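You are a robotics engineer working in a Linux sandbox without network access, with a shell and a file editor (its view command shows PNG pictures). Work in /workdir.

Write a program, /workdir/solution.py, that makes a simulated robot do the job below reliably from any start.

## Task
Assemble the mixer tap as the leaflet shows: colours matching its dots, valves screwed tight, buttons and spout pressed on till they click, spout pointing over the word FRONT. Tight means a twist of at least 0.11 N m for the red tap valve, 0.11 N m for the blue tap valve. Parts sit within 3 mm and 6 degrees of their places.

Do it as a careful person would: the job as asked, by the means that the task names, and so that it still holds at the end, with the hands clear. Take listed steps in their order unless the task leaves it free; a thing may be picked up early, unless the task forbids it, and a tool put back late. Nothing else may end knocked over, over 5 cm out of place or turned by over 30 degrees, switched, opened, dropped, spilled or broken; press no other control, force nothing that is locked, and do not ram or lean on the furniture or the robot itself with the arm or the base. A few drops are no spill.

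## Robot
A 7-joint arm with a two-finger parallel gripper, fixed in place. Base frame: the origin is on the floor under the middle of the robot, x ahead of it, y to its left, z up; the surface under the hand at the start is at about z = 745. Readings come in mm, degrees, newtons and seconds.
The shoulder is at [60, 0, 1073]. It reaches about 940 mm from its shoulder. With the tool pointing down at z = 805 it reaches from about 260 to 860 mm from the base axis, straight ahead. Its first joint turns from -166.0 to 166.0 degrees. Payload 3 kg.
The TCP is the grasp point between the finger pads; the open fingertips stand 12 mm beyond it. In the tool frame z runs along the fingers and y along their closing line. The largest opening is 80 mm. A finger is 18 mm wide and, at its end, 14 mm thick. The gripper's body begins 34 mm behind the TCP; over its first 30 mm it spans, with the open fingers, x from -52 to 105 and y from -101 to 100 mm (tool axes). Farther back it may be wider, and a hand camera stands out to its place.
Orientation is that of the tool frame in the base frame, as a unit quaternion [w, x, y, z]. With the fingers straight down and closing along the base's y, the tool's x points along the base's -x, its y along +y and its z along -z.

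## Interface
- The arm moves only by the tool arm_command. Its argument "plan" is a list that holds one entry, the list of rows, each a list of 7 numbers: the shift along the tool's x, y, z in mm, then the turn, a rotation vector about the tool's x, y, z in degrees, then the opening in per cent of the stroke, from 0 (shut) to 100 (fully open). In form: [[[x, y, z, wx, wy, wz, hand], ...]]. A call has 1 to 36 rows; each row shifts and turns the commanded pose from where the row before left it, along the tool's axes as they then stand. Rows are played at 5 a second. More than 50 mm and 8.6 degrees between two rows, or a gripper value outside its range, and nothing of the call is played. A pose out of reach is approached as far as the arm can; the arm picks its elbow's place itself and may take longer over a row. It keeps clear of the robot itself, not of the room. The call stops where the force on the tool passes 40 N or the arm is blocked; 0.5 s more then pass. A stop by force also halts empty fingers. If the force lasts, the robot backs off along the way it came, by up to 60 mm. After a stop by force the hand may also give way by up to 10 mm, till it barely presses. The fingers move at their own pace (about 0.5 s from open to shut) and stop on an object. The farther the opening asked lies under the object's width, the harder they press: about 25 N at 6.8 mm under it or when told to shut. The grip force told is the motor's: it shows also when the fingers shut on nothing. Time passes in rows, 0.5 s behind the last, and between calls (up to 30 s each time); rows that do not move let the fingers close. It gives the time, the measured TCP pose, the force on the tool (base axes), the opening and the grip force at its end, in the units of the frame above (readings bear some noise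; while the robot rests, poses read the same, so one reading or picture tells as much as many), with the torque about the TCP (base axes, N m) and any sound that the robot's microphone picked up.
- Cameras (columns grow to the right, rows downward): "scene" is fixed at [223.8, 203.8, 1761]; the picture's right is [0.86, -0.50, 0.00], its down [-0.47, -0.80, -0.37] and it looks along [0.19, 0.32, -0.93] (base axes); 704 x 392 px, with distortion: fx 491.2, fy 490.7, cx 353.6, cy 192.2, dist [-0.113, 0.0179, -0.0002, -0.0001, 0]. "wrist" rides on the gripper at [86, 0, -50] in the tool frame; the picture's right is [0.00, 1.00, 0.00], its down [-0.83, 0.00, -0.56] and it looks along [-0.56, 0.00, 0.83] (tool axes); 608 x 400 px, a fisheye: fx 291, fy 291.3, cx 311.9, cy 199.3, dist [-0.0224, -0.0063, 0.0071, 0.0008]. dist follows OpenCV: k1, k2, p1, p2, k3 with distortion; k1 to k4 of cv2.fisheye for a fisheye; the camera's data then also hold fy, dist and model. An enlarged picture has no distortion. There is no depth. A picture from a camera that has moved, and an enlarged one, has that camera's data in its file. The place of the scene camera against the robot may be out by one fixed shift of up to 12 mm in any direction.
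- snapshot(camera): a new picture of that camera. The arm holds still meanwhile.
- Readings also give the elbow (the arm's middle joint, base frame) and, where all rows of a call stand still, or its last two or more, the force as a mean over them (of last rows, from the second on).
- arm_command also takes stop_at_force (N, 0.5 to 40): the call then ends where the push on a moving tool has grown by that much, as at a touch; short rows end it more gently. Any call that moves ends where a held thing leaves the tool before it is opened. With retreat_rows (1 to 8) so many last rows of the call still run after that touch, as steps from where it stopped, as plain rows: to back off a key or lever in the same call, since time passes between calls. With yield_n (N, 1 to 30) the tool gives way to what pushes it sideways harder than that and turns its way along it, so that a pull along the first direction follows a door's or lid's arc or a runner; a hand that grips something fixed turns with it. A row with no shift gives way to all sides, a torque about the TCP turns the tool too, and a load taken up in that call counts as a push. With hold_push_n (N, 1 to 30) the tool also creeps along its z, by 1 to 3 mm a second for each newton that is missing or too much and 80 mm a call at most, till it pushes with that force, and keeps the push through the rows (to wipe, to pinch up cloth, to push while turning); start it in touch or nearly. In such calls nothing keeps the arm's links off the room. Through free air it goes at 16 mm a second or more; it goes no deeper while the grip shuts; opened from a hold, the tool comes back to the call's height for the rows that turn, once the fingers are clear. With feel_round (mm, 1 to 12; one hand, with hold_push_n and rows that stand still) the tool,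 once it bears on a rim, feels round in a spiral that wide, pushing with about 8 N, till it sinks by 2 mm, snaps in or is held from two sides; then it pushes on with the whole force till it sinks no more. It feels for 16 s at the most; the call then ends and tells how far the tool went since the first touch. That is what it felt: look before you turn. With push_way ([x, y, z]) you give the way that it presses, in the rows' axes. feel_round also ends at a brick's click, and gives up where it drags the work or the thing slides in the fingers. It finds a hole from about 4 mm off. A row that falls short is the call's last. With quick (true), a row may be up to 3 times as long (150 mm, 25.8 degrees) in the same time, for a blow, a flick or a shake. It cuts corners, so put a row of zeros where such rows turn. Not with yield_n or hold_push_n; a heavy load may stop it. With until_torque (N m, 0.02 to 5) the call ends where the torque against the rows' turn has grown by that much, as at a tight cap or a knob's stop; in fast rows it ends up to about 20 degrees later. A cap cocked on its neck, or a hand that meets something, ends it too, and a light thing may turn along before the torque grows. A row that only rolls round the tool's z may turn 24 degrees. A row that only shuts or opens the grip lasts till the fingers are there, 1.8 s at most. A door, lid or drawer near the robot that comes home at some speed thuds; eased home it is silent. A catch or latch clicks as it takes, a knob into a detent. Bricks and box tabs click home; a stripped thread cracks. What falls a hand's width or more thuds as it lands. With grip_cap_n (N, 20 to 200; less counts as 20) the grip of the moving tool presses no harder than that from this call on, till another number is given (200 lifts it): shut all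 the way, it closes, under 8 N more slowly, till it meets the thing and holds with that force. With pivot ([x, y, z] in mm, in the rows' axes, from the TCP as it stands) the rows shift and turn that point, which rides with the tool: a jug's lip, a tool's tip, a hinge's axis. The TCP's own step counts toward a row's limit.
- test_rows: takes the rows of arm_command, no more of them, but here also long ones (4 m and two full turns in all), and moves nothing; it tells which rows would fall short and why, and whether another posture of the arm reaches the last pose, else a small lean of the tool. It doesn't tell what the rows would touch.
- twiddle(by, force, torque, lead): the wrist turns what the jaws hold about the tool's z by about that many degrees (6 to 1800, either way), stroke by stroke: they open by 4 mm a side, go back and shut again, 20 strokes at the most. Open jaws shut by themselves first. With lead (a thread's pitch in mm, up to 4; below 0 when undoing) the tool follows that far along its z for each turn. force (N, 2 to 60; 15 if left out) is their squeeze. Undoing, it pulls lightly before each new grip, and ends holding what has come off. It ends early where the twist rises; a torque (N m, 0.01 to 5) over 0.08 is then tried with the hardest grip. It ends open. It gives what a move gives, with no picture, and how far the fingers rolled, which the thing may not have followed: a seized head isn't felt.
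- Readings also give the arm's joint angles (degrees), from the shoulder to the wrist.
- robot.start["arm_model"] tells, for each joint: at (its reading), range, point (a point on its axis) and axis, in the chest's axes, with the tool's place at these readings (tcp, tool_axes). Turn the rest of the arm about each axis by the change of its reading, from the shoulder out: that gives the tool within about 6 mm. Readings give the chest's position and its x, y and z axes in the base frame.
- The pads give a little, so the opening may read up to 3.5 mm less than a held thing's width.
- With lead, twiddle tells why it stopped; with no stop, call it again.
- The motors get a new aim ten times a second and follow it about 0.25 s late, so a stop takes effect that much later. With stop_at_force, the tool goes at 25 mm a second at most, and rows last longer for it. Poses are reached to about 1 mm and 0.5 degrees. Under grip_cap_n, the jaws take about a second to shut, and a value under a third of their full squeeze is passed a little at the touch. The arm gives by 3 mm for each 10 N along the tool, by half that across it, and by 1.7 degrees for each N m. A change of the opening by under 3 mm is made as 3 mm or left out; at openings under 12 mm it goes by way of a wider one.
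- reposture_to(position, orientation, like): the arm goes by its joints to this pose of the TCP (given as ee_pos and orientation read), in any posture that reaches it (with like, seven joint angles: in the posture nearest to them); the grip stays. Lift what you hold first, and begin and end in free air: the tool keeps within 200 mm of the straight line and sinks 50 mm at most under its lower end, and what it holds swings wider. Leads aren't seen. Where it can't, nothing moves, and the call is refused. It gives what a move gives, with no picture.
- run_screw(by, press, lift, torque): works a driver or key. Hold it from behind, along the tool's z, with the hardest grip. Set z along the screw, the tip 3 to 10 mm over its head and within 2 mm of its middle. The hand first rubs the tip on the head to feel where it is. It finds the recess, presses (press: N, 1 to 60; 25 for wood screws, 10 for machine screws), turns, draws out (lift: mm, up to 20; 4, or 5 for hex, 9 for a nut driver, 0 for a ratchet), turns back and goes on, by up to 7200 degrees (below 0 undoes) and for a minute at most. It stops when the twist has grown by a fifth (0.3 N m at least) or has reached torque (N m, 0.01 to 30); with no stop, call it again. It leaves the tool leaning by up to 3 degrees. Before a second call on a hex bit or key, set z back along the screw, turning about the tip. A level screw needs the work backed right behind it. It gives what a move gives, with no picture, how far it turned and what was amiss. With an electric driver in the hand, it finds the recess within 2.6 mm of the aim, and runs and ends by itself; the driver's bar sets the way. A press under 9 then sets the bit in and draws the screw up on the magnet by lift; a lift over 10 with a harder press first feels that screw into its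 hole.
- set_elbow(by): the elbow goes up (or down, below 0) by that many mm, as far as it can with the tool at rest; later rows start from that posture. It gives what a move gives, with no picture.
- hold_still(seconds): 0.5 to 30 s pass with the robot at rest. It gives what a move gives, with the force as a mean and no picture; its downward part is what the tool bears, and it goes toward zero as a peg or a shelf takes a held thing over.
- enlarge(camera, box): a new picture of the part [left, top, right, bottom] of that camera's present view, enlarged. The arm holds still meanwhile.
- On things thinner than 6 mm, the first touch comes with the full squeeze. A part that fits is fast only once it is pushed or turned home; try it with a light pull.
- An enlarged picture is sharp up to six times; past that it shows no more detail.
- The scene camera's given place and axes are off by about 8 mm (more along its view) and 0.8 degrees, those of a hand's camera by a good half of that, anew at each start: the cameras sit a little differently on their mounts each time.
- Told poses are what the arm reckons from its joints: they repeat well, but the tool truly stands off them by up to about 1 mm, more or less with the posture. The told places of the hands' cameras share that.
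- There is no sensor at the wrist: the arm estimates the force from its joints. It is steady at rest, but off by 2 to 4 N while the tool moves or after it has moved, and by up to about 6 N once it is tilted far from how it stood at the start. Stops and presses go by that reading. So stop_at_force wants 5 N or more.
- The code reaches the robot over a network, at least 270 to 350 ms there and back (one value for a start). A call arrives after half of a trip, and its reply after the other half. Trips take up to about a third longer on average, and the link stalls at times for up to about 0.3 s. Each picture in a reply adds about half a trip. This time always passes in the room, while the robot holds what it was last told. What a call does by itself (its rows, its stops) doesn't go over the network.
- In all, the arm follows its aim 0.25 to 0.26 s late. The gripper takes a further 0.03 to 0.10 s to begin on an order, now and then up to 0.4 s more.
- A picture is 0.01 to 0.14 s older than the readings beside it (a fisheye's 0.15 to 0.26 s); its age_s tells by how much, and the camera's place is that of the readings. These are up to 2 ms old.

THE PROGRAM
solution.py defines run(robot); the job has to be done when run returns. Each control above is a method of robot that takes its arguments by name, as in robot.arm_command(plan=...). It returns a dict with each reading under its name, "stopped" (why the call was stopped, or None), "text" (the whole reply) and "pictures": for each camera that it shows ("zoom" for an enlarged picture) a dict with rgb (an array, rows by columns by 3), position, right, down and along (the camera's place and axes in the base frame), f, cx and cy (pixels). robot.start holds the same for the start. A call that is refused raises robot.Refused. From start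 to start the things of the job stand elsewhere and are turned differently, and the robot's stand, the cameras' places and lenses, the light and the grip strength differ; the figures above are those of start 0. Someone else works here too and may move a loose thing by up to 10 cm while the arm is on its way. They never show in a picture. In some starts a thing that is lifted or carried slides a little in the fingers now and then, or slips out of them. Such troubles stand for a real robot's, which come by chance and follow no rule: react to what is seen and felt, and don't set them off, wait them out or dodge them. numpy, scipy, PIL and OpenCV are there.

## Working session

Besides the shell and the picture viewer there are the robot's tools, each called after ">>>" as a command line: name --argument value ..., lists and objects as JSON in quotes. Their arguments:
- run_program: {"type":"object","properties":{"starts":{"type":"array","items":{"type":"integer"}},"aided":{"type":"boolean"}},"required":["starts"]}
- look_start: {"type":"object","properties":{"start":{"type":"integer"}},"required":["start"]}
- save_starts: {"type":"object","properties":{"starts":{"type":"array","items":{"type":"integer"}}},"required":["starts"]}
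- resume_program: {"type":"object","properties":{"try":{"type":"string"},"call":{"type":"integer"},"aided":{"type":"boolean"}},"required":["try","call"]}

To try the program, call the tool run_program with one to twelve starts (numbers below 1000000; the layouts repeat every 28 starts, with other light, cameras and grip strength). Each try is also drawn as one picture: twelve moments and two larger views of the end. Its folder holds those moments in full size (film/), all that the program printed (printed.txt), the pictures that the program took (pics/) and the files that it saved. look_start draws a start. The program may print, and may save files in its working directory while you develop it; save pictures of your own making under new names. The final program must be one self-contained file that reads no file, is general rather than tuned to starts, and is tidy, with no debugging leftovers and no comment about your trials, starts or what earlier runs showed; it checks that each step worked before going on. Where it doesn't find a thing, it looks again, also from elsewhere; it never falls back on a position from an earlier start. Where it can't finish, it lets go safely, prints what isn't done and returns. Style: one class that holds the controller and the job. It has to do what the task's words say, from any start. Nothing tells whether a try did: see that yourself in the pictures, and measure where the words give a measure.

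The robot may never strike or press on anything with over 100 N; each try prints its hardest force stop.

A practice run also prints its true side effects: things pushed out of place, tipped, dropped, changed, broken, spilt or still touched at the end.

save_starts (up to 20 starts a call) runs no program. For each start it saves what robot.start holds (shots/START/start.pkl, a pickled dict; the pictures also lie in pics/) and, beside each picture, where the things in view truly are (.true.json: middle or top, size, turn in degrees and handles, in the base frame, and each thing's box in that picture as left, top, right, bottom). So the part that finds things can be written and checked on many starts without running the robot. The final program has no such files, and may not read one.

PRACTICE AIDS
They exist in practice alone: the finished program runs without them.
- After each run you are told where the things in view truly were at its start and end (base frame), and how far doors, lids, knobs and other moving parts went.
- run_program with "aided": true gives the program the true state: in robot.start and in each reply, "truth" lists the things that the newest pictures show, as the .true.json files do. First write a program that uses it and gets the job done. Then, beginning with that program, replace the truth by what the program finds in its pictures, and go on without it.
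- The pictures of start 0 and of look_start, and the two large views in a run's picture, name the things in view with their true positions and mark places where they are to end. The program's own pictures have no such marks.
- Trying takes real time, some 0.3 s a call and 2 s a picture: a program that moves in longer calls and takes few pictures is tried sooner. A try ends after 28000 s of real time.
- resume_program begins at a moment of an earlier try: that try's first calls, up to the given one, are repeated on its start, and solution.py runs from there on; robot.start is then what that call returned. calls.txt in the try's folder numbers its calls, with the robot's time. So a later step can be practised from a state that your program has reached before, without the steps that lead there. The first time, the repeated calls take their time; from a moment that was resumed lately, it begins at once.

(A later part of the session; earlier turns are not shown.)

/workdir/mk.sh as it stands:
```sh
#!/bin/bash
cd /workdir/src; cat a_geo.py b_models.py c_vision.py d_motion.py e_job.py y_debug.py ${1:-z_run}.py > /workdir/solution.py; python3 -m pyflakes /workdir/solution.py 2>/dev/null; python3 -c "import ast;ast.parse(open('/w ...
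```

```bash
cd /workdir; sed -n 361,702p src/e_job.py; cat src/y_debug.py src/z_dbg.py src/z_run.py
```

```text
        spin = part.period and min(4, 200 / thing.size)
        ways = self.leeway(thing, pose, 3, 4) if part.stray else ways_of(4, 4, 0, 0, 0, spin)
        again, score = self.match(near, thing, pose, ways)
        self.log("near", again[:3, 3] - pose[:3, 3], score, self.show(near, thing, again))
        if score < min(0.28, part.sure - 0.03) or length(put(again, thing.middle) - put(pose, thing.middle)) > 5:
            part.lead, part.stray = put(pose, thing.middle), True
            part.misses.append(part.lead)
            raise Trouble(f"the {part.name} is not where it was seen")
        ways = self.leeway(thing, pose, 1, 3) if part.stray else ways_of(1, 1, 1, 0, 0, spin)
        pose, score = max((self.settle([shot, near], thing, start, ways) for start in (pose, again)),
                          key=lambda pair: pair[1])
        self.log("both", pose[:3, 3], heading(pose[:3, 0]), pose[:3, 2], score)
        return self.grounded(thing, pose), near

    def grip(self, part, shot, grip=None):
        grasp = self.grasp_for(part, part.pose, grip)
        if grasp is None:
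            part.failed.clear()
            raise Trouble(f"the hand can't get at the {part.name}")
        try:
            self.close_on(part, shot, grasp, grip)
        except Trouble:
            part.failed.append(grasp.tool)
            raise

    def close_on(self, part, shot, grasp, grip):
        """Goes to the grasp and shuts the fingers, after a second look from close by."""
        self.jaws, planned = grasp.opening, grasp.tool
        self.travel(raised(planned, 48))
        if self.feel_to(raised(planned, 48)):
            raise Trouble(f"something is in the way to the {part.name}")
        pose, near = self.look_closer(part, shot)
        tool = frame(put(pose @ inverse(part.pose), planned[:3, 3]), planned[:3, :3])
        better = None if grasp.rough else self.grasp_for(part, pose, grip)
        if better and length(turn_of(inverse(tool) @ better.tool)) < 8 and length((better.tool - tool)[:3, 3]) < 8:
            tool = better.tool
        goal = frame(self.tool[:3, 3] + tool[:3, 3] - near.hand[:3, 3], tool[:3, :3])
        if self.move(raised(goal, 36), goal, pace=8, stop_at_force=14):
            if length((self.tool - goal)[:3, 3]) > 4 or not part.stray:
                raise Trouble(f"the fingers met something beside the {part.name}")
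            self.rise(2)
            tool = frame((self.tool - goal)[:3, 3]) @ tool
        width = self.set_jaws(0)
        self.log("width", width, "lean", angle(tool[:3, 2], -UP), "yaw", wrap(heading(tool[:3, 0]) - self.ahead), "rough" * grasp.rough)
        if width < 6 or grasp.stands and abs(width - part.width) > 3.5:
            raise Trouble(f"the fingers missed the {part.name}")
        self.held = Record(part=part, pose=inverse(tool) @ pose, origin=pose, width=width, rough=grasp.rough)

    def slide_holder(self, distance):
        """Slides the holder toward the robot by the gripped spout."""
        before = self.tool[:3, 3]
        self.move(frame(before - distance * self.body[:3, 0], self.tool[:3, :3]), pace=8, stop_at_force=25)
        shift = (self.tool[:3, 3] - before) * [1, 1, 0]
        self.pulled -= shift @ self.body[:3, 0]
        board = min(self.boards, key=lambda b: length(b.at - before))
        board.at, board.hull, self.post = board.at + shift, board.hull + shift, self.post + shift
        self.held.origin = frame(shift) @ self.held.origin
        self.log("slid", shift, self.pulled)

    def pull_holder(self, shot):
        """Draws the spout's holder nearer, until all that stands on it is within reach."""
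        waiting = [p for p in self.parts if p.holder and not p.done and not p.stray and p.pose is not None]
        distance = next((d for d in range(15, 170, 5) if all(
            any(self.true_grasps(p, frame((8 - d) * self.body[:3, 0]) @ p.pose)) for p in waiting)), None)
        if distance is None or not waiting or waiting[-1].kind != "spout":
            raise Trouble("the holder can't be drawn nearer")
        self.grip(waiting[-1], shot, (-95, 0, 103))
        self.slide_holder(distance)
        self.let_go()
        self.last_view = self.take_stock()

    def lift(self):
        """Lifts the gripped part out of its place; the holder is first pushed back if it was drawn nearer."""
        part = self.held.part
        if part.kind == "spout" and not part.stray and self.pulled > 3:
            self.slide_holder(-max((d for d in np.linspace(0, self.pulled, 20) if self.reachable(
                frame(d * self.body[:3, 0] + 30 * UP) @ self.tool)), default=0))
        up = self.held.origin[:3, 2] if angle(self.held.origin[:3, 2], UP) < 30 else UP
        if self.move(frame(26 * up) @ self.tool, pace=7, stop_at_force=12 if part.stray else 20):
            part.fixed = part.on_tap is not None and part.kind in ("valve", "button", "spout")
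            part.fast = part.fixed and part.kind != "valve"
            self.let_go()
            raise Trouble(f"the {part.name} did not come free")
        if part.stray and part.on_tap is None:
            self.feel_to(frame(self.way_out()) @ self.tool)

    def way_out(self):
        """The least shift that takes the held part out from under all that hangs over it."""
        part = self.held.part
        hull = put(self.tool @ self.held.pose, part.model.hull)
        obstacles = self.obstacles(part, hull[0])
        over = cKDTree(obstacles[obstacles[:, 2] > hull[:, 2].min(), :2])
        shifts = (turn(yaw * UP) @ X * far for far in range(0, 70, 8) for yaw in range(0, 360, 30))
        return next((shift for shift in shifts if over.query((hull + shift)[:, :2])[0].min() > 6
                     and self.clear(frame(shift) @ self.tool, self.held.width, obstacles)), 0 * UP)

    def let_go(self):
        self.held = None
        self.set_jaws(self.reading["opening"] + 16)
        self.move(self.tool @ frame(-55 * UP))

    def put_down(self, goal):
        self.travel(goal)
        self.feel_to(goal)
        self.let_go()

    def lay_pose(self, spot, slant):
        """The tool pose that lays the held part on the spot, turned so that it is easier to stand up."""
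        part, hold, origin = self.held.part, self.held.pose, self.held.origin
        way, axes = self.bearing(spot) + slant, origin[:3, :3] @ hold[:3, :3].T
        if angle(origin[:3, 2], UP) < 30:
            axes = turn((self.bearing(spot) - self.bearing(origin[:3, 3])) * UP) @ axes
        elif angle(axes[:, 2], -UP) > 40 and not part.period:
            axes = pointing(way, -22)
        else:
            axes = turn((way - heading(-origin[:3, 2])) * UP) @ axes
        goal = frame(spot - axes @ put(hold, part.model.middle) * [1, 1, 0], axes)
        return raised(goal, self.depth(goal))

    def lay_down(self):
        """Lays the held part on free table in front of the tap."""
        part, hold = self.held.part, self.held.pose

        def room(goal):
            hull = put(goal @ hold, part.model.hull)
            return min(60, cKDTree(self.obstacles(part, hull[0], 500)[:, :2]).query(hull[:, :2])[0].min())

        spots = put(self.body, [(x, y, 0) for x in (-150, -195) for y in (0, 60, -60, 120, -120)])
        goals = [self.lay_pose(spot, slant) for slant in (SLANT, SLANT - 25) for spot in spots]
        goal = max(goals, key=lambda g: (self.reachable(g), room(g)))
        part.lead, part.stray, part.on_tap, part.pose = put(goal @ hold, part.model.middle), True, None, None
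        self.log("lay down", part.lead, angle((goal @ hold)[:3, 2], UP), room(goal))
        self.put_down(goal)

    # ---------------------------------------------------------------- fitting

    def camera_low(self):
        """Whether the hand has to lean its camera down in order to hold the part upright."""
        return self.held.pose[0, 2] < -0.3

    def can_mount(self):
        kind, lean = self.held.part.kind, angle(self.held.pose[:3, 2], -UP)
        return (not self.held.rough and lean < (20 if kind == "handle" else 55)
                and (kind in ("valve", "spout") or not self.camera_low()))

    def holds_true(self):
        """Whether the hold is good for making the part fast; a valve has to turn about the tool's axis."""
        part, hold = self.held.part, self.held.pose
        return not self.camera_low() and (part.kind != "valve" or (
            angle(hold[:3, 2], -UP) < 2.5 and length(hold[:2, 3]) < 1.8 and hold[2, 3] < part.grip[2] + 6))

    def height(self):
        """How far the held part is above its seat."""
        return (self.measured() @ self.held.pose - self.seat_of(self.held.part))[2, 3]

    def carry_pose(self, height):
        """The tool pose that holds the part upright, that high above its seat."""
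        part, hold = self.held.part, self.held.pose
        axes, seat = pointing(0), self.seat_of(part)[:3, 3]
        if angle(hold[:3, 2], -UP) > 1.5:
            axes = turn(swing(axes @ hold[:3, 2], UP)) @ axes
        if self.camera_low():
            yaws = SLANT + 180 + np.array([0, 12, -12, 24, -24])
        elif part.kind in ("handle", "spout"):
            yaws = [-wrap(heading(axes @ hold[:3, 0]), part.period)]
        else:
            yaws = [0]
        turned = [turn((self.ahead + yaw) * UP) @ axes for yaw in yaws]
        poses = [frame(seat - axes @ hold[:3, 3], axes) for axes in turned]
        obstacles = self.obstacles(part, seat)
        return raised(next((pose for pose in poses if self.clear(
            raised(pose, part.halt), part.width + 16, obstacles)), poses[0]), height)

    def check_hold(self):
        """Measures where the part sits in the fingers; gives the picture."""
        part = self.held.part
        focus, span, sway = ((0, 0, 5), 105, 1) if part.kind == "spout" else (part.grip - 22 * UP, 50, 2)
        shot = self.close_up(put(self.tool @ self.held.pose, focus), span)
        expected = shot.hand @ self.held.pose
        pose, score = expected, 0.25
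        for wide, slid in ((1, 0), (3, 4), (3, 16), (3, 28))[:4 if part.kind == "valve" else 2]:
            ways = ways_of(2 * wide, 1, 2.5 * wide, sway * wide, 2 * sway * wide, part.period and sway,
                           axes=shot.hand, pivot=(shot.hand - expected)[:3, 3])
            pose, score = max((pose, score), self.match(shot, part.model, raised(expected, -slid), ways),
                              key=lambda pair: pair[1])
            if score > 0.48:
                break
        self.log("held", (inverse(shot.hand) @ pose)[:3, 3], "was", self.held.pose[:3, 3],
                 turn_of(inverse(expected) @ pose), score, self.show(shot, part.model, pose))
        self.held.pose = inverse(shot.hand) @ pose
        return shot

    def line_up(self):
        """Brings the held part over its seat and measures both in one picture."""
        part = self.held.part
        for _ in range(4):
            goal = self.carry_pose(part.rims[0] + 17)
            if length((goal - self.tool)[:2, 3]) > 15:
                self.travel(goal)
            if self.feel_to(goal):
                self.rise(12)
            shot = self.check_hold()
            if not self.camera_low() and not self.follow_tap([shot], [(part.model, shot.hand @ self.held.pose)]):
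                self.take_stock()
            elif length(turn_of(inverse(self.tool) @ self.carry_pose(0))) < 2:
                return
        raise Trouble(f"the {part.name} could not be lined up")

    def approach(self, height, **options):
        """Takes the held part's lower end over its seat and to that height, going by the measured pose."""
        part, now = self.held.part, self.measured() @ self.held.pose
        aside = self.seat_of(part)[:3, 3] - put(now, part.model.hull[:, 2].min() * UP)
        self.log("aside", aside[:2], self.height())
        return self.move(frame([*aside[:2], height - self.height()]) @ self.tool, **options)

    def lower(self):
        """Lowers the held part gently, feeling round if it bears on a rim; True if it slid on."""
        part = self.held.part
        self.approach(part.rims[0] + 9)
        unloaded = self.push()
        for height in (*np.add(part.rims, 2), part.halt):
            if self.approach(height, pace=2.5, stop_at_force=11):
                break
        for feel in (False, True, False):
            self.log("lower", self.height(), self.reading["force"])
            if self.height() < part.halt + 2.5:
                break
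            if feel:
                self.play([self.tool] * 3, hold_push_n=8, feel_round=3, push_way=(-self.tool[2, :3]).tolist())
                self.tool = self.measured()
                self.log("felt", self.reading["stopped"], self.reading["text"].splitlines()[-3:])
            elif self.push() < unloaded + 7:
                self.rise(part.halt - self.height(), pace=2.5, stop_at_force=11)
        return self.height() < part.halt + 4

    def press_home(self):
        """Presses on until the part snaps in, then takes the load off."""
        unloaded = self.push()
        for _ in range(18):
            if self.snapped or self.reading["force"][2] > unloaded + 28:
                break
            self.rise(-2)
            self.log("press", self.height(), self.reading["force"], self.snapped)
        self.rise((self.measured() - self.tool)[2, 3])
        return self.snapped

    def mount(self):
        """Puts the held part on the tap, and presses it home if it is one that clicks."""
        part = self.held.part
        for _ in range(4):
            self.line_up()
            self.snapped = False
            clicks = part.kind in ("button", "spout") and self.holds_true()
            if (self.lower() and (not clicks or self.press_home())
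                    or self.rise(part.rims[0] + 17 - self.height(), pace=7, stop_at_force=12)):
                part.on_tap = self.measured() @ self.held.pose
                part.lead, part.fixed = part.on_tap[:3, 3], clicks and self.snapped
                part.fast = part.fixed or part.kind in ("shroud", "handle")
                return
        raise Trouble(f"the {part.name} does not go on")

    def screw(self, part):
        """Screws the gripped valve tight; one that has gone tight too early is undone instead."""
        self.held = None
        for force in (20, 60, 60):
            undo = dict(by=-1200, lead=-2, force=60)
            stopped = self.note(self.robot.twiddle(**undo if part.fast else dict(
                by=1500, lead=2, force=force, torque=0.25)))
            self.tool = self.measured()
            self.log("twiddle", stopped, self.reading["ee_pos"], self.reading["fingers rolled"])
            if stopped:
                break
        part.fixed, part.fast = not part.fast, not part.fast and "torque asked" in (stopped or "")

    def in_place(self, part):
        """Whether the part, as last seen, sits fast in its place."""
        off = inverse(self.seat_of(part)) @ part.pose
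        spin = wrap(heading(off[:3, 0]), part.period) if part.kind in ("handle", "spout") else 0
        askew = np.hypot(spin, angle(off[:3, 2], UP))
        clicked = part.fixed and part.kind != "valve"
        return part.fast and askew < 5 and length(off[:3, 3]) < (5 if clicked else 2.5)

    def advance(self, part, shot):
        """Takes the found part as far toward its place as one grip allows."""
        if part.holder and not part.stray and self.grasp_for(part, part.pose) is None:
            return self.pull_holder(shot)
        self.grip(part, shot)
        if not part.fixed:
            self.lift()
            if not self.can_mount():
                return self.lay_down()
            self.mount()
        elif part.kind == "spout":
            self.move(self.carry_pose(self.height()), pace=3, stop_at_force=12)
        if part.kind == "valve" and self.holds_true():
            self.screw(part)
        return self.let_go()

    def recover(self):
        """Frees the hand; a loose part in it goes back on its holder, or on the table."""
        try:
            if self.held and not self.held.part.stray:
                self.put_down(self.held.origin @ inverse(self.held.pose))
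            elif self.held and not self.held.part.fixed:
                self.lay_down()
        except (Trouble, self.robot.Refused) as trouble:
            print(f"While setting a part down: {trouble}.")
        if self.held or self.jaws == 0:
            self.let_go()
        if np.abs(self.reading["joint angles"][2:5:2]).max() > 45:
            self.overview(self.outlook)

    def fit(self, part):
        self.last_view, self.deadline = self.take_stock(), self.reading["t"] + PATIENCE
        for _ in range(16):
            shot = self.find(part)
            if self.in_place(part):
                spin = heading(part.pose[:3, 0]) - self.ahead if part.period else 0
                self.tap = joined(self.tap, part.model, frame([0, part.side * 90, part.seat], turn(spin * UP)))
                part.done, part.pose = True, None
                self.log("DONE", part.name)
                return
            try:
                self.advance(part, shot)
            except (Trouble, self.robot.Refused) as trouble:
                print(f"Trying again: {trouble}.")
                self.log("TROUBLE", trouble)
                self.recover()
        raise Trouble(f"the {part.name} could not be fitted")

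    def run(self):
        try:
            self.find_body()
            self.first_views = {aside: self.overview(self.outlook + aside) for aside in (-45, 45, 0)}
            for part in self.parts:
                self.fit(part)
        except (Trouble, self.robot.Refused) as trouble:
            print(f"Giving up: {trouble}.")
            self.recover()
        self.rise(max(0, TABLE + 290 - self.tool[2, 3]))
        left = [part.name for part in self.parts if not part.done]
        print("Not done: " + ", ".join(left) + "." if left else "The tap is assembled.")
    def log(self, *words):
        np.set_printoptions(precision=2, suppress=True, linewidth=400)
        def tidy(w):
            if isinstance(w, (float, np.floating)): return round(float(w), 2)
            if isinstance(w, np.ndarray): return np.round(w.astype(float), 2).tolist()
            if isinstance(w, (list, tuple)): return [tidy(x) for x in w]
            return w
        import resource
        if words[0] == "DONE": words += (resource.getrusage(resource.RUSAGE_SELF).ru_maxrss // 1024, "MB")
        print("%6.1f" % self.reading["t"], *[tidy(w) for w in words], file=open("log.txt", "a"))

    def show(self, shot, thing, pose):
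        import pickle
        self.count = getattr(self, "count", 0) + 1
        im = shot.rgb[..., ::-1].astype(np.uint8).copy()
        for q in self.contour(shot, thing, pose).pixel:
            cv2.circle(im, tuple(int(round(16 * x)) for x in q), 12, (0, 255, 0), -1, cv2.LINE_AA, 4)
        cv2.imwrite("v%03d.jpg" % self.count, im)
        d = {k: v for k, v in vars(shot).items() if k not in ("edges", "widened", "fingers")}
        d["opening"] = float(2 * np.abs(shot.fingers.boxes[0][:, 1]).min())
        d["rgb"] = cv2.imencode(".png", shot.rgb.astype(np.uint8))[1]
        pickle.dump(dict(shot=d, pose=pose, fix=self.camera_fix, white=self.white, body=self.body, truth=getattr(self.robot, "truth", None)), open("v%03d.pkl" % self.count, "wb"))
        truth = getattr(self.robot, "truth", None) or []
        near = [t for t in truth if "centre" in t and length(np.array(t["centre"]) - pose[:3, 3]) < 120]
        near = sorted(near, key=lambda t: length(np.array(t["centre"])[:2] - pose[:2, 3]))[:1]
        return "v%03d" % self.count + "".join(" <%s %s y%s t%s>" % (t["name"], t["centre"], t.get("yaw"), t.get("tilt")) for t in near)



class Spy:
    def __init__(self, robot):
        self.inner, self.start, self.Refused, self.truth = robot, robot.start, robot.Refused, None

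    def __getattr__(self, name):
        def call(**k):
            r = getattr(self.inner, name)(**k)
            if r.get("pictures") and "truth" in r:
                self.truth = r["truth"]
            for line in r.get("text", "").splitlines():
                if line.startswith(("heard", "out of reach")) or (line.startswith("stopped") and "as much as was asked" not in line):
                    print("       !!", r.get("t"), name, line[:130], r.get("ee_pos"), r.get("force"), r.get("opening"), r.get("joint angles"), file=open("log.txt", "a"))
            return r
        return call


def run(robot):
    MixerTapJob(Spy(robot)).run()

def run(robot):
    MixerTapJob(robot).run()
```

```bash
cd /workdir; ls -lt dev | head -20; ls -lt /tmp/*.py 2>/dev/null | head; cat src/t.py; ls runs | tail -20
```

```text
total 120
-rw-r--r-- 1 agent agent 3261 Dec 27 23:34 mc.py
-rw-r--r-- 1 agent agent 2242 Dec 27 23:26 strays.py
drwxr-xr-x 2 agent agent 4096 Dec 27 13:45 src_v2b
drwxr-xr-x 2 agent agent 4096 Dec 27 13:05 src_v2a
-rw-r--r-- 1 agent agent  331 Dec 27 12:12 ed.py
-rw-r--r-- 1 agent agent 1504 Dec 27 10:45 lint.py
drwxr-xr-x 2 agent agent 4096 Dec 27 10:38 src_v1
-rw-r--r-- 1 agent agent  832 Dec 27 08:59 e12.py
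-rw-r--r-- 1 agent agent 1121 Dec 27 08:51 e11.py
-rw-r--r-- 1 agent agent  404 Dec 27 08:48 e10.py
-rw-r--r-- 1 agent agent  663 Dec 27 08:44 e9.py
-rw-r--r-- 1 agent agent 1048 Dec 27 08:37 e8.py
-rw-r--r-- 1 agent agent  987 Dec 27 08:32 e7.py
-rw-r--r-- 1 agent agent  738 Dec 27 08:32 reach2.py
-rw-r--r-- 1 agent agent 1806 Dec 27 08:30 reach.py
-rw-r--r-- 1 agent agent 4421 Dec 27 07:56 base.py
-rw-r--r-- 1 agent agent  287 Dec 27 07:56 e6.py
-rw-r--r-- 1 agent agent  339 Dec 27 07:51 e5.py
-rw-r--r-- 1 agent agent  743 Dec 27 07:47 e4.py
-rw-r--r-- 1 agent agent  1304 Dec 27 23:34 /tmp/a.py
-rw-r--r-- 1 agent agent  5755 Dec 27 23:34 /tmp/e.py
-rw-r--r-- 1 agent agent 14685 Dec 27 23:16 /tmp/c_old.py
import json,glob,time,pickle,sys,os
H='/workdir/src/'
exec(''.join(open(H+f+'.py').read() for f in 'a_geo b_models c_vision d_motion e_job y_debug'.split()))
np.set_printoptions(precision=2,suppress=True,linewidth=170)
class Rb: start=pickle.load(open(H+'../shots/12/start.pkl','rb'))
v=MixerTapJob(Rb); R=H+'../runs/'
PT={p.name:p for p in v.parts}
def load(path,op=80):
    P=json.load(open(path+'.json')); P['rgb']=cv2.imread(path+'.png')[...,::-1].copy(); v.reading={'opening':op,'t':0}
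    return v.develop(P)
def lv(run,n):
    d=pickle.load(open(glob.glob(R+'%03d_*'%run)[0]+'/v%03d.pkl'%n,'rb')); s=d['shot']; T=s['told']
    v.reading={'opening':s['opening'],'t':0}; v.camera_fix=d['fix']; v.white=d['white']; v.body=d['body']
    return v.develop(dict(rgb=cv2.imdecode(s['rgb'],1),position=T[:3,3],right=T[:3,0],down=T[:3,1],along=T[:3,2],f=s['f'],cx=s['centre'][0],cy=s['centre'][1],dist=s['dist'])),d['pose']
def draw(shot,items,k=1):
    im=np.zeros((608,608,3),np.uint8); a=shot.rgb[:608,:608,::-1]; im[:a.shape[0],:a.shape[1]]=a
    im=cv2.resize(im,None,fx=k,fy=k,interpolation=cv2.INTER_CUBIC)
    for th,pose in items:
        for q in v.contour(shot,th,pose).pixel: cv2.circle(im,tuple(int(round(16*((x+.5)*k-.5))) for x in q),14,(0,255,0),-1,cv2.LINE_AA,4)
    return im
def sheet(ims,cols,out='/workdir/pics/m1.png',k=1):
    ims=list(ims); ims+=[ims[0]*0]*(-len(ims)%cols)
    M=np.vstack([np.hstack(ims[i:i+cols]) for i in range(0,len(ims),cols)])
    cv2.imwrite(out,cv2.resize(M,None,fx=k,fy=k,interpolation=cv2.INTER_AREA))
def lr(run,n):
    d=pickle.load(open(R+run+'/v%03d.pkl'%n,'rb')); s=d['shot']; T=s['told']
    v.reading={'opening':s['opening'],'t':0}; v.camera_fix=d['fix']; v.white=d['white']; v.body=d['body']
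    return v.develop(dict(rgb=cv2.imdecode(s['rgb'],1),position=T[:3,3],right=T[:3,0],down=T[:3,1],along=T[:3,2],f=s['f'],cx=s['centre'][0],cy=s['centre'][1],dist=s['dist'])),d['pose']
def crop(shot,pt,mm,size=480):
    c=v.project(shot,pt); k=length(v.project(shot,pt+v.camera(shot)[:3,0])-c)
    s=size/(2*mm*k); M=np.array([[s,0,size/2-s*c[0]],[0,s,size/2-s*c[1]]])
    return cv2.warpAffine(shot.rgb[...,::-1],M,(size,size),flags=cv2.INTER_CUBIC)
024_start10
024_start2
024_start3
024_start7
024_start8
024_start9
025_start1
025_start15
025_start2
025_start3
025_start7
025_start8
026_start13
026_start14
026_start16
026_start17
027_start13
027_start14
027_start16
027_start17
```

```bash
cd /workdir; cat /tmp/a.py; cd src; time python3 /tmp/a.py
```

```text
src=open('/workdir/dev/mc.py').read(); exec(src[:src.index('from collections')])
for name,home in (("red valve",(264,635)),("blue valve",(198,681)),("red side's shroud",(301,689)),("blue side's shroud",(235,734)),("red side's handle",(750,170)),("blue side's handle",(817,237)),("red button",(269,784)),("blue button",(335,738)),("spout",(771,325))):
    part=PT[name]; setup(part,0); part.stray=False; v.boards[part.holder].surveyed=True
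    pose=frame(np.r_[home,771+part.rest],turn(45*UP)); part.pose=pose; v.held=None
    g=v.grasp_for(part,pose)
    if g is None: pose=frame([-30,-30,0])@pose; g=v.grasp_for(part,pose)
    v.held=Record(part=part,pose=inverse(g.tool)@pose,origin=pose,width=part.width,rough=False); v.tool=raised(g.tool,26)
    v.reading={'opening':part.width,'joint angles':[0]*6+[wrap(v.bearing(v.tool[:3,3])+180-heading(v.tool[:3,0]))],'t':0}
    goal=v.carry_pose(part.rims[0]+17); t0=time.time()
    P=v.skim(v.path(v.route(goal)),goal); rows=np.array(v.rows(P))
    L=[inverse(v.body)@p for p in P]
    print(name,len(P),'max step',length(rows[:,:3]).max().round(1),length(rows[:,3:6]).max().round(1),round(time.time()-t0,2),'end',round(P[-1][2,3]-goal[2,3]))
    print('   ',' '.join('%d,%d:%d'%(l[0,3],l[1,3],put(l@v.held.pose,part.model.hull)[:,2].min()) for l in L[::3]))
red valve 19 max step 33.4 6.7 0.02 end 7
    -28,357:41 -28,357:51 -28,357:51 -25,327:51 -16,238:56 -6,149:86 0,89:86
blue valve 41 max step 33.2 3.5 0.03 end 28
    -43,436:41 -43,436:51 -43,436:51 -68,425:51 -137,395:39 -145,383:39 -145,303:39 -145,215:39 -145,126:64 -145,37:39 -145,-51:39 -145,-81:64 -87,-84:106 -8,-89:106
red side's shroud 19 max step 31.9 2.6 0.02 end 7
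    35,369:60 35,369:66 35,369:66 28,313:62 17,229:107 7,145:137 0,90:137
blue side's shroud 43 max step 32.7 2.3 0.03 end 7
    20,447:60 20,447:63 20,447:63 -34,432:49 -117,410:49 -145,402:38 -145,345:38 -145,260:38 -145,175:49 -145,89:80 -145,4:65 -145,-72:80 -136,-81:107 -58,-86:137 0,-90:137
red side's handle 38 max step 32.7 7.2 0.03 end 7
    -14,-315:62 -14,-315:101 -14,-315:101 -66,-302:100 -137,-285:96 -145,-275:114 -145,-199:115 -145,-115:80 -145,-31:66 -145,52:91 -145,80:91 -87,84:136 -8,89:138
blue side's handle 39 max step 32.7 7.8 0.02 end 7
    38,-315:62 38,-315:102 38,-315:102 -14,-306:102 -92,-292:96 -145,-283:80 -145,-266:115 -145,-216:115 -145,-165:110 -145,-114:93 -145,-80:91 -116,-82:121 -29,-88:138
red button 22 max step 32.7 2.3 0.02 end 5
    79,458:51 79,458:50 79,458:60 67,402:63 49,317:62 30,231:107 12,146:137 0,90:138
blue button 44 max step 31.9 2.3 0.03 end 5
    94,379:52 94,379:50 94,379:50 40,371:50 -38,358:50 -118,345:50 -145,341:39 -145,285:39 -145,200:51 -145,116:96 -145,31:95 -145,-52:90 -145,-80:90 -87,-84:131 -8,-89:138
spout 71 max step 30.4 8.0 0.05 end 7
    56,-220:41 56,-220:50 56,-220:50 51,-220:50 38,-218:50 24,-217:81 10,-215:126 -3,-214:126 -16,-212:81 -30,-211:49 -44,-209:50 -58,-208:53 -71,-206:61 -85,-205:46 -99,-203:49 -112,-202:50 -126,-200:78 -140,-199:68 -144,-198:50 -145,-141:50 -145,-56:39 -145,0:49 -122,0:94 -60,0:94
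real	0m0.939s
user	0m0.968s
sys	0m0.074s
```

```bash
cd /workdir/src; sed -i "s/\[wrap(v.bearing(v.tool\[:3,3\])+180-heading(v.tool\[:3,0\]))\]/[wrap(v.bearing(v.tool[:3,3])+225-heading(v.tool[:3,0]))-45]/" /tmp/a.py; python3 /tmp/a.py | tail -2; cd ..; ./mk.sh z_dbg; python3 dev/lint.py; cp -r src dev/src_v3a
```

```text
spout 34 max step 32.6 0.8 0.02 end 7
    56,-220:41 56,-220:50 56,-220:50 27,-217:82 -58,-208:97 -136,-199:97 -145,-190:52 -145,-113:39 -145,-28:39 -145,0:64 -99,0:94 -54,0:94
unknown self. set()
unused methods set()
unused attrs set()
undefined set()
unused top set()
long lines [1522, 1526, 1540, 1541]
```

>>> run_program --starts '[43,102,103,104]'

```text
start 43: the program ran to its end; ended at 1005 s after 320 calls; force stops 0; side effects: none; picture: runs/028_start43/film.png
truly, at the start (base frame, mm): tap shroud middle [743.0, 229.0, 784.0], turned -81.0 degrees; cross handle middle [700.0, -460.0, 781.0], turned -90.0 degrees; tap shroud middle [730.0, 308.0, 784.0], turned -81.0 degrees; cross handle middle [795.0, -460.0, 781.0], turned -90.0 degrees; red tap valve middle [679.0, 219.0, 788.0], turned -81.0 degrees; red index button middle [790.0, 318.0, 778.0], turned -81.0 degrees; blue tap valve middle [666.0, 298.0, 788.0], turned -81.0 degrees; blue index button middle [803.0, 239.0, 778.0], turned -81.0 degrees; tap spout middle [759.0, -365.0, 819.0], turned -90.0 degrees; tap body middle [715.0, -145.0, 780.0], turned -90.0 degrees
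truly, at the end (base frame, mm): tap shroud middle [715.0, -54.0, 820.0], turned -99.0 degrees; cross handle middle [715.0, -55.0, 842.0], turned 0.0 degrees; tap shroud middle [715.0, -234.0, 820.0], turned -106.0 degrees; cross handle middle [715.0, -235.0, 842.0], turned 0.0 degrees; red index button middle [715.0, -55.0, 858.0], turned -105.0 degrees; blue index button middle [715.0, -235.0, 858.0], turned -99.0 degrees; tap spout middle [649.0, -145.0, 862.0], turned -90.0 degrees; tap body middle [715.0, -145.0, 780.0], turned -90.0 degrees; mixer tap leaflet middle [983.0, -119.0, 878.0], turned -93.0 degrees; spout holder middle [744.0, -401.0, 781.0], turned -99.0 degrees
truly, parts that move: vice handle turns from 0 (shut) to 4900 (open) degrees: 0 at the start, 0 to 0 on the way, 0 at the end; vice jaw slides from -2 (shut) to 55 (open) mm: -2 at the start, -2 to -2 on the way, -2 at the end
Trying again: the blue valve slipped out of the fingers.
The tap is assembled.

start 102: the program ran to its end; ended at 1076 s after 342 calls; force stops 0; side effects: none; picture: runs/028_start102/film.png
truly, at the start (base frame, mm): tap shroud middle [335.0, 654.0, 784.0], turned -41.0 degrees; cross handle middle [785.0, 134.0, 781.0], turned -45.0 degrees; tap shroud middle [274.0, 707.0, 784.0], turned -41.0 degrees; cross handle middle [852.0, 202.0, 781.0], turned -45.0 degrees; red tap valve middle [292.0, 605.0, 788.0], turned -41.0 degrees; red index button middle [314.0, 752.0, 778.0], turned -41.0 degrees; blue tap valve middle [232.0, 658.0, 788.0], turned -41.0 degrees; blue index button middle [374.0, 700.0, 778.0], turned -41.0 degrees; tap spout middle [759.0, 243.0, 819.0], turned -45.0 degrees; tap body middle [573.0, 368.0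, 780.0], turned -45.0 degrees; spout holder middle [795.0, 209.0, 781.0], turned -45.0 degrees
truly, at the end (base frame, mm): tap shroud middle [508.0, 432.0, 820.0], turned -63.0 degrees; cross handle middle [509.0, 432.0, 842.0], turned 45.0 degrees; tap shroud middle [636.0, 305.0, 820.0], turned -69.0 degrees; cross handle middle [636.0, 304.0, 842.0], turned 45.0 degrees; red index button middle [509.0, 431.0, 858.0], turned -60.0 degrees; blue index button middle [636.0, 304.0, 858.0], turned 63.0 degrees; tap spout middle [526.0, 321.0, 862.0], turned -45.0 degrees; tap body middle [573.0, 368.0, 780.0], turned -45.0 degrees; mixer tap leaflet middle [790.0, 550.0, 878.0], turned -40.0 degrees; spout holder middle [790.0, 210.0, 781.0], turned -49.0 degrees
truly, parts that move: vice handle turns from 0 (shut) to 4900 (open) degrees: 0 at the start, 0 to 0 on the way, 0 at the end; vice jaw slides from -2 (shut) to 55 (open) mm: -2 at the start, -2 to -2 on the way, -2 at the end
Trying again: the blue button is not where it was seen.
The tap is assembled.

start 103: the program ran to its end; ended at 862 s after 288 calls; force stops 0; side effects: none; picture: runs/028_start103/film.png
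truly, at the start (base frame, mm): tap shroud middle [325.0, 637.0, 784.0], turned -38.0 degrees; cross handle middle [785.0, 134.0, 781.0], turned -45.0 degrees; tap shroud middle [262.0, 686.0, 784.0], turned -38.0 degrees; cross handle middle [852.0, 201.0, 781.0], turned -45.0 degrees; red tap valve middle [285.0, 586.0, 788.0], turned -38.0 degrees; red index button middle [298.0, 734.0, 778.0], turned -38.0 degrees; blue tap valve middle [222.0, 635.0, 788.0], turned -38.0 degrees; blue index button middle [362.0, 685.0, 778.0], turned -38.0 degrees; tap spout middle [759.0, 243.0, 819.0], turned -45.0 degrees; tap body middle [573.0, 368.0, 780.0], turned -45.0 degrees; spout holder middle [796.0, 208.0, 781.0], turned -45.0 degrees
truly, at the end (base frame, mm): tap shroud middle [510.0, 431.0, 820.0], turned -60.0 degrees; cross handle middle [509.0, 432.0, 842.0], turned 46.0 degrees; tap shroud middle [637.0, 305.0, 820.0], turned -66.0 degrees; cross handle middle [636.0, 304.0, 842.0], turned 45.0 degrees; red index button middle [509.0, 431.0, 858.0], turned -61.0 degrees; blue index button middle [637.0, 304.0, 858.0], turned -59.0 degrees; tap spout middle [526.0, 321.0, 862.0], turned -45.0 degrees; tap body middle [573.0, 368.0, 780.0], turned -45.0 degrees; mixer tap leaflet middle [745.0, 587.0, 878.0], turned -39.0 degrees; spout holder middle [791.0, 211.0, 781.0], turned -48.0 degrees
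truly, parts that move: vice handle turns from 0 (shut) to 4900 (open) degrees: 0 at the start, 0 to 0 on the way, 0 at the end; vice jaw slides from -2 (shut) to 55 (open) mm: -2 at the start, -2 to -2 on the way, -2 at the end
The tap is assembled.

start 104: the program ran to its end; ended at 2072 s after 523 calls; force stops 0; side effects: none; picture: runs/028_start104/film.png
truly, at the start (base frame, mm): tap shroud middle [256.0, 752.0, 784.0], turned -20.0 degrees; cross handle middle [714.0, 205.0, 781.0], turned -45.0 degrees; tap shroud middle [181.0, 779.0, 784.0], turned -20.0 degrees; cross handle middle [781.0, 272.0, 781.0], turned -45.0 degrees; red tap valve middle [235.0, 691.0, 788.0], turned -20.0 degrees; red index button middle [201.0, 835.0, 778.0], turned -20.0 degrees; blue tap valve middle [159.0, 718.0, 788.0], turned -20.0 degrees; blue index button middle [276.0, 809.0, 778.0], turned -20.0 degrees; tap spout middle [689.0, 314.0, 819.0], turned -45.0 degrees; tap body middle [502.0, 438.0, 780.0], turned -45.0 degrees
truly, at the end (base frame, mm): tap shroud middle [439.0, 502.0, 820.0], turned -93.0 degrees; cross handle middle [438.0, 502.0, 842.0], turned 45.0 degrees; tap shroud middle [566.0, 375.0, 820.0], turned -58.0 degrees; cross handle middle [566.0, 375.0, 842.0], turned 44.0 degrees; red index button middle [438.0, 502.0, 858.0], turned -56.0 degrees; blue index button middle [566.0, 375.0, 858.0], turned -52.0 degrees; tap spout middle [447.0, 217.0, 759.0], turned 133.0 degrees; tap body middle [502.0, 438.0, 780.0], turned -45.0 degrees; spout holder middle [725.0, 279.0, 781.0], turned -45.0 degrees
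truly, parts that move: vice handle turns from 0 (shut) to 4900 (open) degrees: 0 at the start, 0 to 0 on the way, 0 at the end; vice jaw slides from -2 (shut) to 55 (open) mm: -2 at the start, -2 to -2 on the way, -2 at the end
Trying again: the red side's shroud slipped out of the fingers.
Trying again: the spout slipped out of the fingers.
Trying again: the spout slipped out of the fingers.
Giving up: the spout was not found.
Not done: spout.
```

```bash
cd /workdir; cat lg.sh; grep -n "DONE\|TROUBLE" runs/028_start104/log.txt; ./lg.sh 028_start104 900 2100 | cut -c1-260 | head -150
```

```text
#!/bin/bash
# lg.sh run from to [exclude]
python3 - "$@" <<'P'
import sys,re
run=sys.argv[1]; a=float(sys.argv[2]) if len(sys.argv)>2 else 0; b=float(sys.argv[3]) if len(sys.argv)>3 else 1e9
ex=(sys.argv[4] if len(sys.argv)>4 else "aside|press|boards|view|stock|body|fingers|every row").split('|')
for l in open('/workdir/runs/%s/log.txt'%run):
    m=re.search(r'[\d.]+',l); t=float(m.group())
    if not a<=t<=b or any(' '+e+' ' in l[:34] for e in ex): continue
    l=re.sub(r'(-?\d{3})\.\d+',r'\1',l.strip()); l=l.replace(', ',',').replace('tap ','').replace('index ','').replace('cross ','')
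    print(l[:185])
P
31: 180.7 DONE red valve 206 MB
56: 347.5 DONE blue valve 206 MB
67: 386.3 TROUBLE the red side's shroud slipped out of the fingers
91: 476.1 DONE red side's shroud 206 MB
109: 540.4 DONE blue side's shroud 206 MB
125: 611.7 DONE red side's handle 206 MB
141: 683.8 DONE blue side's handle 206 MB
163: 752.8 DONE red button 206 MB
187: 827.7 DONE blue button 206 MB
196: 880.5 TROUBLE the spout slipped out of the fingers
282:1725.6 TROUBLE the spout slipped out of the fingers
929 stray [513,263,761] [-0.74,0.67,-0.05] 0.47 True False v100
956 near [-1.15,-0.13,-0.52] 0.58 v101
956 both [512,262,762] 47.45 [-0.73,0.68,-0.06] 0.5
963 width 21.3 lean 0.0 yaw 2.5
966 lay down [449,216,761] 93.33 60
982 around [449,216,749] 1 [7] v102
1015 stray [528,231,761] [-0.7,0.71,-0.06] 0.49 True False v103
1042 near [-2.11,1.35,-2.42] 0.5 v104
1042 both [528,230,763] 43.93 [-0.69,0.72,-0.08] 0.44
1048 width 21.6 lean 10.0 yaw -90.54
1051 lay down [449,216,761] 94.61 60
1068 around [449,216,749] 1 [7] v105
1101 stray [529,228,761] [-0.69,0.72,-0.06] 0.48 True False v106
1125 near [-1.39,1.19,-1.78] 0.49 v107
1125 both [529,228,761] 43.28 [-0.68,0.73,-0.05] 0.41
1132 width 21.6 lean 0.0 yaw -91.67
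1135 lay down [449,216,760] 92.62 60
1152 around [449,216,749] 1 [7] v108
1184 stray [529,228,762] [-0.69,0.73,-0.06] 0.48 True False v109
1210 near [-0.86,0.96,-1.89] 0.5 v110
1210 both [528,229,761] 43.12 [-0.68,0.73,-0.05] 0.43
1216 width 21.6 lean 0.0 yaw -91.83
1219 lay down [449,216,760] 93.11 60
1236 around [449,216,749] 1 [7] v111
1269 stray [529,227,762] [-0.68,0.73,-0.06] 0.49 True False v112
1293 near [-1.31,1.15,-3.62] 0.5 v113
1293 both [529,228,761] 42.74 [-0.68,0.73,-0.05] 0.42
1300 width 21.6 lean 0.0 yaw -92.21
1303 lay down [449,216,760] 92.81 60
1320 around [449,216,749] 1 [7] v114
1353 stray [529,227,761] [-0.68,0.73,-0.06] 0.48 True False v115
1376 near [-1.18,1.26,-1.8] 0.49 v116
1376 both [529,227,760] 42.49 [-0.67,0.74,-0.04] 0.4
1383 width 21.6 lean 0.0 yaw -92.45
1386 lay down [449,216,760] 92.51 60
1403 around [449,216,749] 1 [7] v117
1436 stray [528,227,761] [-0.68,0.73,-0.06] 0.49 True False v118
1459 near [-1.34,0.58,-1.59] 0.49 v119
1459 both [528,227,763] 42.31 [-0.67,0.74,-0.08] 0.46
1465 width 21.3 lean 0.0 yaw -92.64
1468 lay down [449,216,761] 94.84 60
1485 around [449,216,749] 1 [7] v120
1517 stray [529,228,761] [-0.68,0.73,-0.06] 0.48 True False v121
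1541 near [-1.36,1.15,-1.07] 0.5 v122
1541 both [528,228,761] 42.47 [-0.67,0.74,-0.05] 0.4
1548 width 21.6 lean 0.0 yaw -92.47
1551 lay down [449,216,760] 92.68 60
1568 around [449,216,749] 1 [7] v123
1601 stray [529,228,761] [-0.68,0.73,-0.06] 0.48 True False v124
1626 near [-1.46,1.12,-1.97] 0.48 v125
1626 both [529,227,762] 42.6 [-0.67,0.73,-0.07] 0.44
1633 width 21.3 lean 0.0 yaw -92.36
1636 lay down [449,216,761] 94.12 60
1653 around [449,216,749] 1 [7] v126
1685 stray [527,229,762] [-0.68,0.73,-0.07] 0.48 True False v127
1710 near [-1.14,0.98,-3.58] 0.48 v128
1710 both [526,229,762] 42.71 [-0.68,0.73,-0.07] 0.46
1717 width 21.6 lean 0.0 yaw -92.23
1720 lay down [449,216,761] 94.18 60
!! 1725 arm_command heard: thud [494,261,853] [1.0,0.0,0.2] 0.0 [12.6,15.9,17.5,135,-9.4,29.9,-95.1]
!! 1725 arm_command stopped in row 5: the held thing left the tool; the commanded pose is now the measured one [494,261,853] [1.0,0.0,0.2] 0.0 [12.6,15.9,17.5,135,-9.4,29.9,-95.1]
1725 TROUBLE the spout slipped out of the fingers
1733 changes 0 [[56.63,[478,262]],[51.78,[513,224]],[47.89,[546,208]],[53.38,[755,364]],[29.33,[715,259]],[12.93,[556,329]],[12.78,[400,230]],[12.98,[616,160]]]
1738 around [478,262,750] 1 [7] v130
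1771 stray [537,222,762] [-0.63,0.77,-0.06] 0.48 True False v131
1793 near [-1.0,1.03,-2.64] 0.47 v132
1793 both [537,222,764] 38.86 [-0.63,0.78,-0.08] 0.45
1800 width 21.3 lean 0.0 yaw -96.12
1803 lay down [449,216,761] 94.55 60
1820 around [449,216,749] 1 [7] v133
1853 stray [529,230,761] [-0.69,0.72,-0.06] 0.48 True False v134
1878 near [-1.44,0.97,-1.44] 0.5 v135
1878 both [528,229,761] 43.46 [-0.69,0.73,-0.05] 0.4
1885 width 21.6 lean 0.0 yaw -91.48
1888 lay down [449,216,760] 92.73 60
1905 around [449,216,749] 1 [7] v136
1938 stray [528,229,761] [-0.69,0.72,-0.06] 0.48 True False v137
1963 near [-2.5,1.52,-4.18] 0.51 v138
1963 both [528,229,761] 43.47 [-0.69,0.73,-0.04] 0.41
1970 width 21.6 lean 0.0 yaw -91.48
1973 lay down [449,216,760] 92.46 60
1990 around [449,216,749] 1 [7] v139
2022 stray [529,229,762] [-0.69,0.72,-0.07] 0.47 True False v140
2048 near [-1.08,0.88,-2.92] 0.48 v141
2048 both [528,229,762] 43.68 [-0.69,0.72,-0.08] 0.47
2054 width 21.3 lean 0.0 yaw -91.28
2058 lay down [449,216,761] 94.37 60
```

View /workdir/runs/028_start104/film.png

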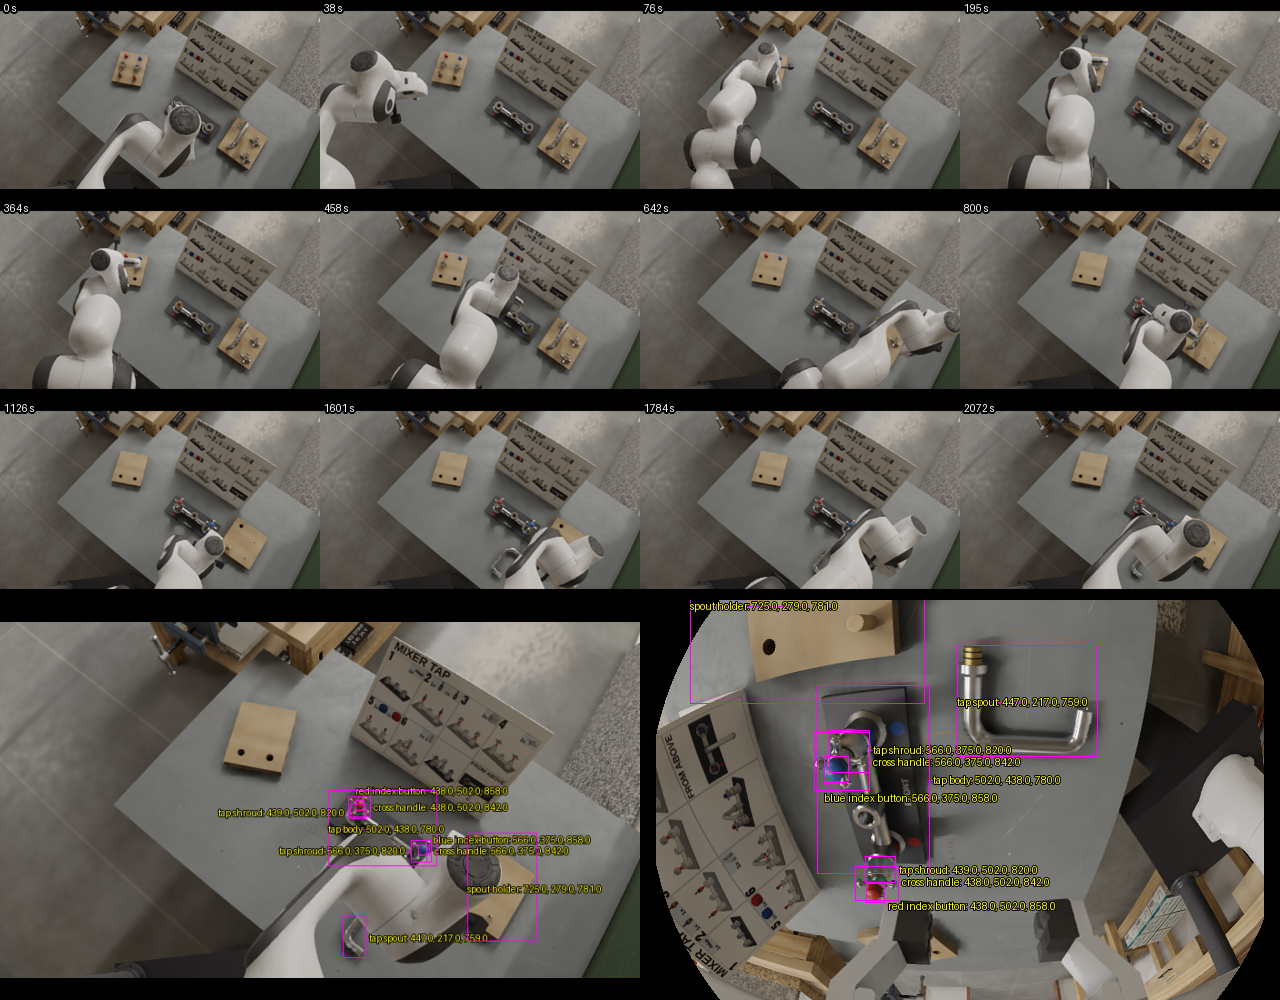

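```bash
cd /workdir; for r in runs/028_*; do echo $r $(stat -c %y $r/v001.pkl | cut -c12-19) $(stat -c %y $r/log.txt | cut -c12-19) $(stat -c %y $r/film.png | cut -c12-19); done; sed -n 187,235p runs/028_start104/log.txt | cut -c1-250; grep -c test runs/028_start104/log.txt
```

```text
runs/028_start102 23:47:59 00:15:26 00:00:00
runs/028_start103 23:47:52 00:10:06 00:00:00
runs/028_start104 23:48:00 00:41:52 00:00:00
runs/028_start43 23:48:00 00:13:57 00:00:00
 827.7 DONE blue button 206 MB
 835.0 body [[[513.09, 453.59, 736.69], 0.13], [[503.05, 437.22, 746.83], 0.4]]
 835.0 stock [0.71, -1.85, 0.0] 0.18 0.4 v095
 835.0 boards [[[732.54, 286.53, 772.25], 0], [[210.44, 730.35, 772.25], 0]]
 851.8 scan spout [[[736.09, 361.6, 772.25], 0.43], [[636.68, 263.75, 772.25], 0.25], [[736.06, 361.42, 772.25], 0.22]] ['v096']
 866.7 near [-0.09, -0.38, 0.0] 0.41 v097
 866.7 both [736.12, 361.46, 771.14] 44.93 [0.0, 0.0, 1.0] 0.45
 872.8 width 21.3 lean 0.0 yaw -0.02 
       !! 880.5 arm_command stopped in row 24: the held thing left the tool; the commanded pose is now the measured one [458.1, 279.9, 905.0] [2.5, -0.4, 0.4] 0.0 [13.2, 5.6, 21.6, 140.1, -3.8, 34.3, -184.4]
 880.5 TROUBLE the spout slipped out of the fingers
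 891.7 stock [0.73, -1.83, 0.0] 0.36 0.4 v098
 891.7 boards [[[723.69, 277.23, 772.25], 0], [[212.25, 735.59, 772.25], 0]]
 891.7 changes 0 [[60.02, [445.87, 295.19]], [40.9, [520.78, 251.27]], [50.6, [755.65, 364.19]], [15.85, [369.45, 247.18]], [29.01, [715.95, 259.57]], [12.84, [554.8, 330.44]], [12.3, [615.44, 159.26]], [19.69, [783.83, 262.34]]]
 896.7 around [445.87, 295.19, 750.25] 1 [7] v099
 929.1 stray [513.42, 263.08, 761.04] [-0.74, 0.67, -0.05] 0.47 True False v100
 929.1 test every row is in reach
 956.7 near [-1.15, -0.13, -0.52] 0.58 v101
 956.7 both [512.31, 262.86, 762.09] 47.45 [-0.73, 0.68, -0.06] 0.5
 956.7 test every row is in reach
 963.4 width 21.3 lean 0.0 yaw 2.5 
 966.7 lay down [449.33, 216.7, 761.17] 93.33 60
 982.9 around [449.33, 216.7, 749.0] 1 [7] v102
1015.5 stray [528.74, 231.03, 761.61] [-0.7, 0.71, -0.06] 0.49 True False v103
1015.5 test every row is in reach
1042.1 near [-2.11, 1.35, -2.42] 0.5 v104
1042.1 both [528.7, 230.8, 763.32] 43.93 [-0.69, 0.72, -0.08] 0.44
1042.1 test every row is in reach
1048.3 width 21.6 lean 10.0 yaw -90.54 
1051.6 lay down [449.33, 216.7, 761.63] 94.61 60
1068.8 around [449.33, 216.7, 749.0] 1 [7] v105
1101.1 stray [529.47, 228.89, 761.34] [-0.69, 0.72, -0.06] 0.48 True False v106
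1101.1 test every row is in reach
1125.7 near [-1.39, 1.19, -1.78] 0.49 v107
1125.7 both [529.2, 228.95, 761.3] 43.28 [-0.68, 0.73, -0.05] 0.41
1125.7 test every row is in reach
1132.1 width 21.6 lean 0.0 yaw -91.67 
1135.4 lay down [449.33, 216.7, 760.47] 92.62 60
1152.5 around [449.33, 216.7, 749.0] 1 [7] v108
1184.9 stray [529.29, 228.61, 762.04] [-0.69, 0.73, -0.06] 0.48 True False v109
1184.9 test every row is in reach
1210.3 near [-0.86, 0.96, -1.89] 0.5 v110
1210.3 both [528.89, 229.0, 761.95] 43.12 [-0.68, 0.73, -0.05] 0.43
1210.3 test every row is in reach
1216.6 width 21.6 lean 0.0 yaw -91.83 
1219.9 lay down [449.33, 216.7, 760.2] 93.11 60
1236.9 around [449.33, 216.7, 749.0] 1 [7] v111
1269.4 stray [529.44, 227.83, 762.25] [-0.68, 0.73, -0.06] 0.49 True False v112
1269.4 test every row is in reach
1293.8 near [-1.31, 1.15, -3.62] 0.5 v113
30
```

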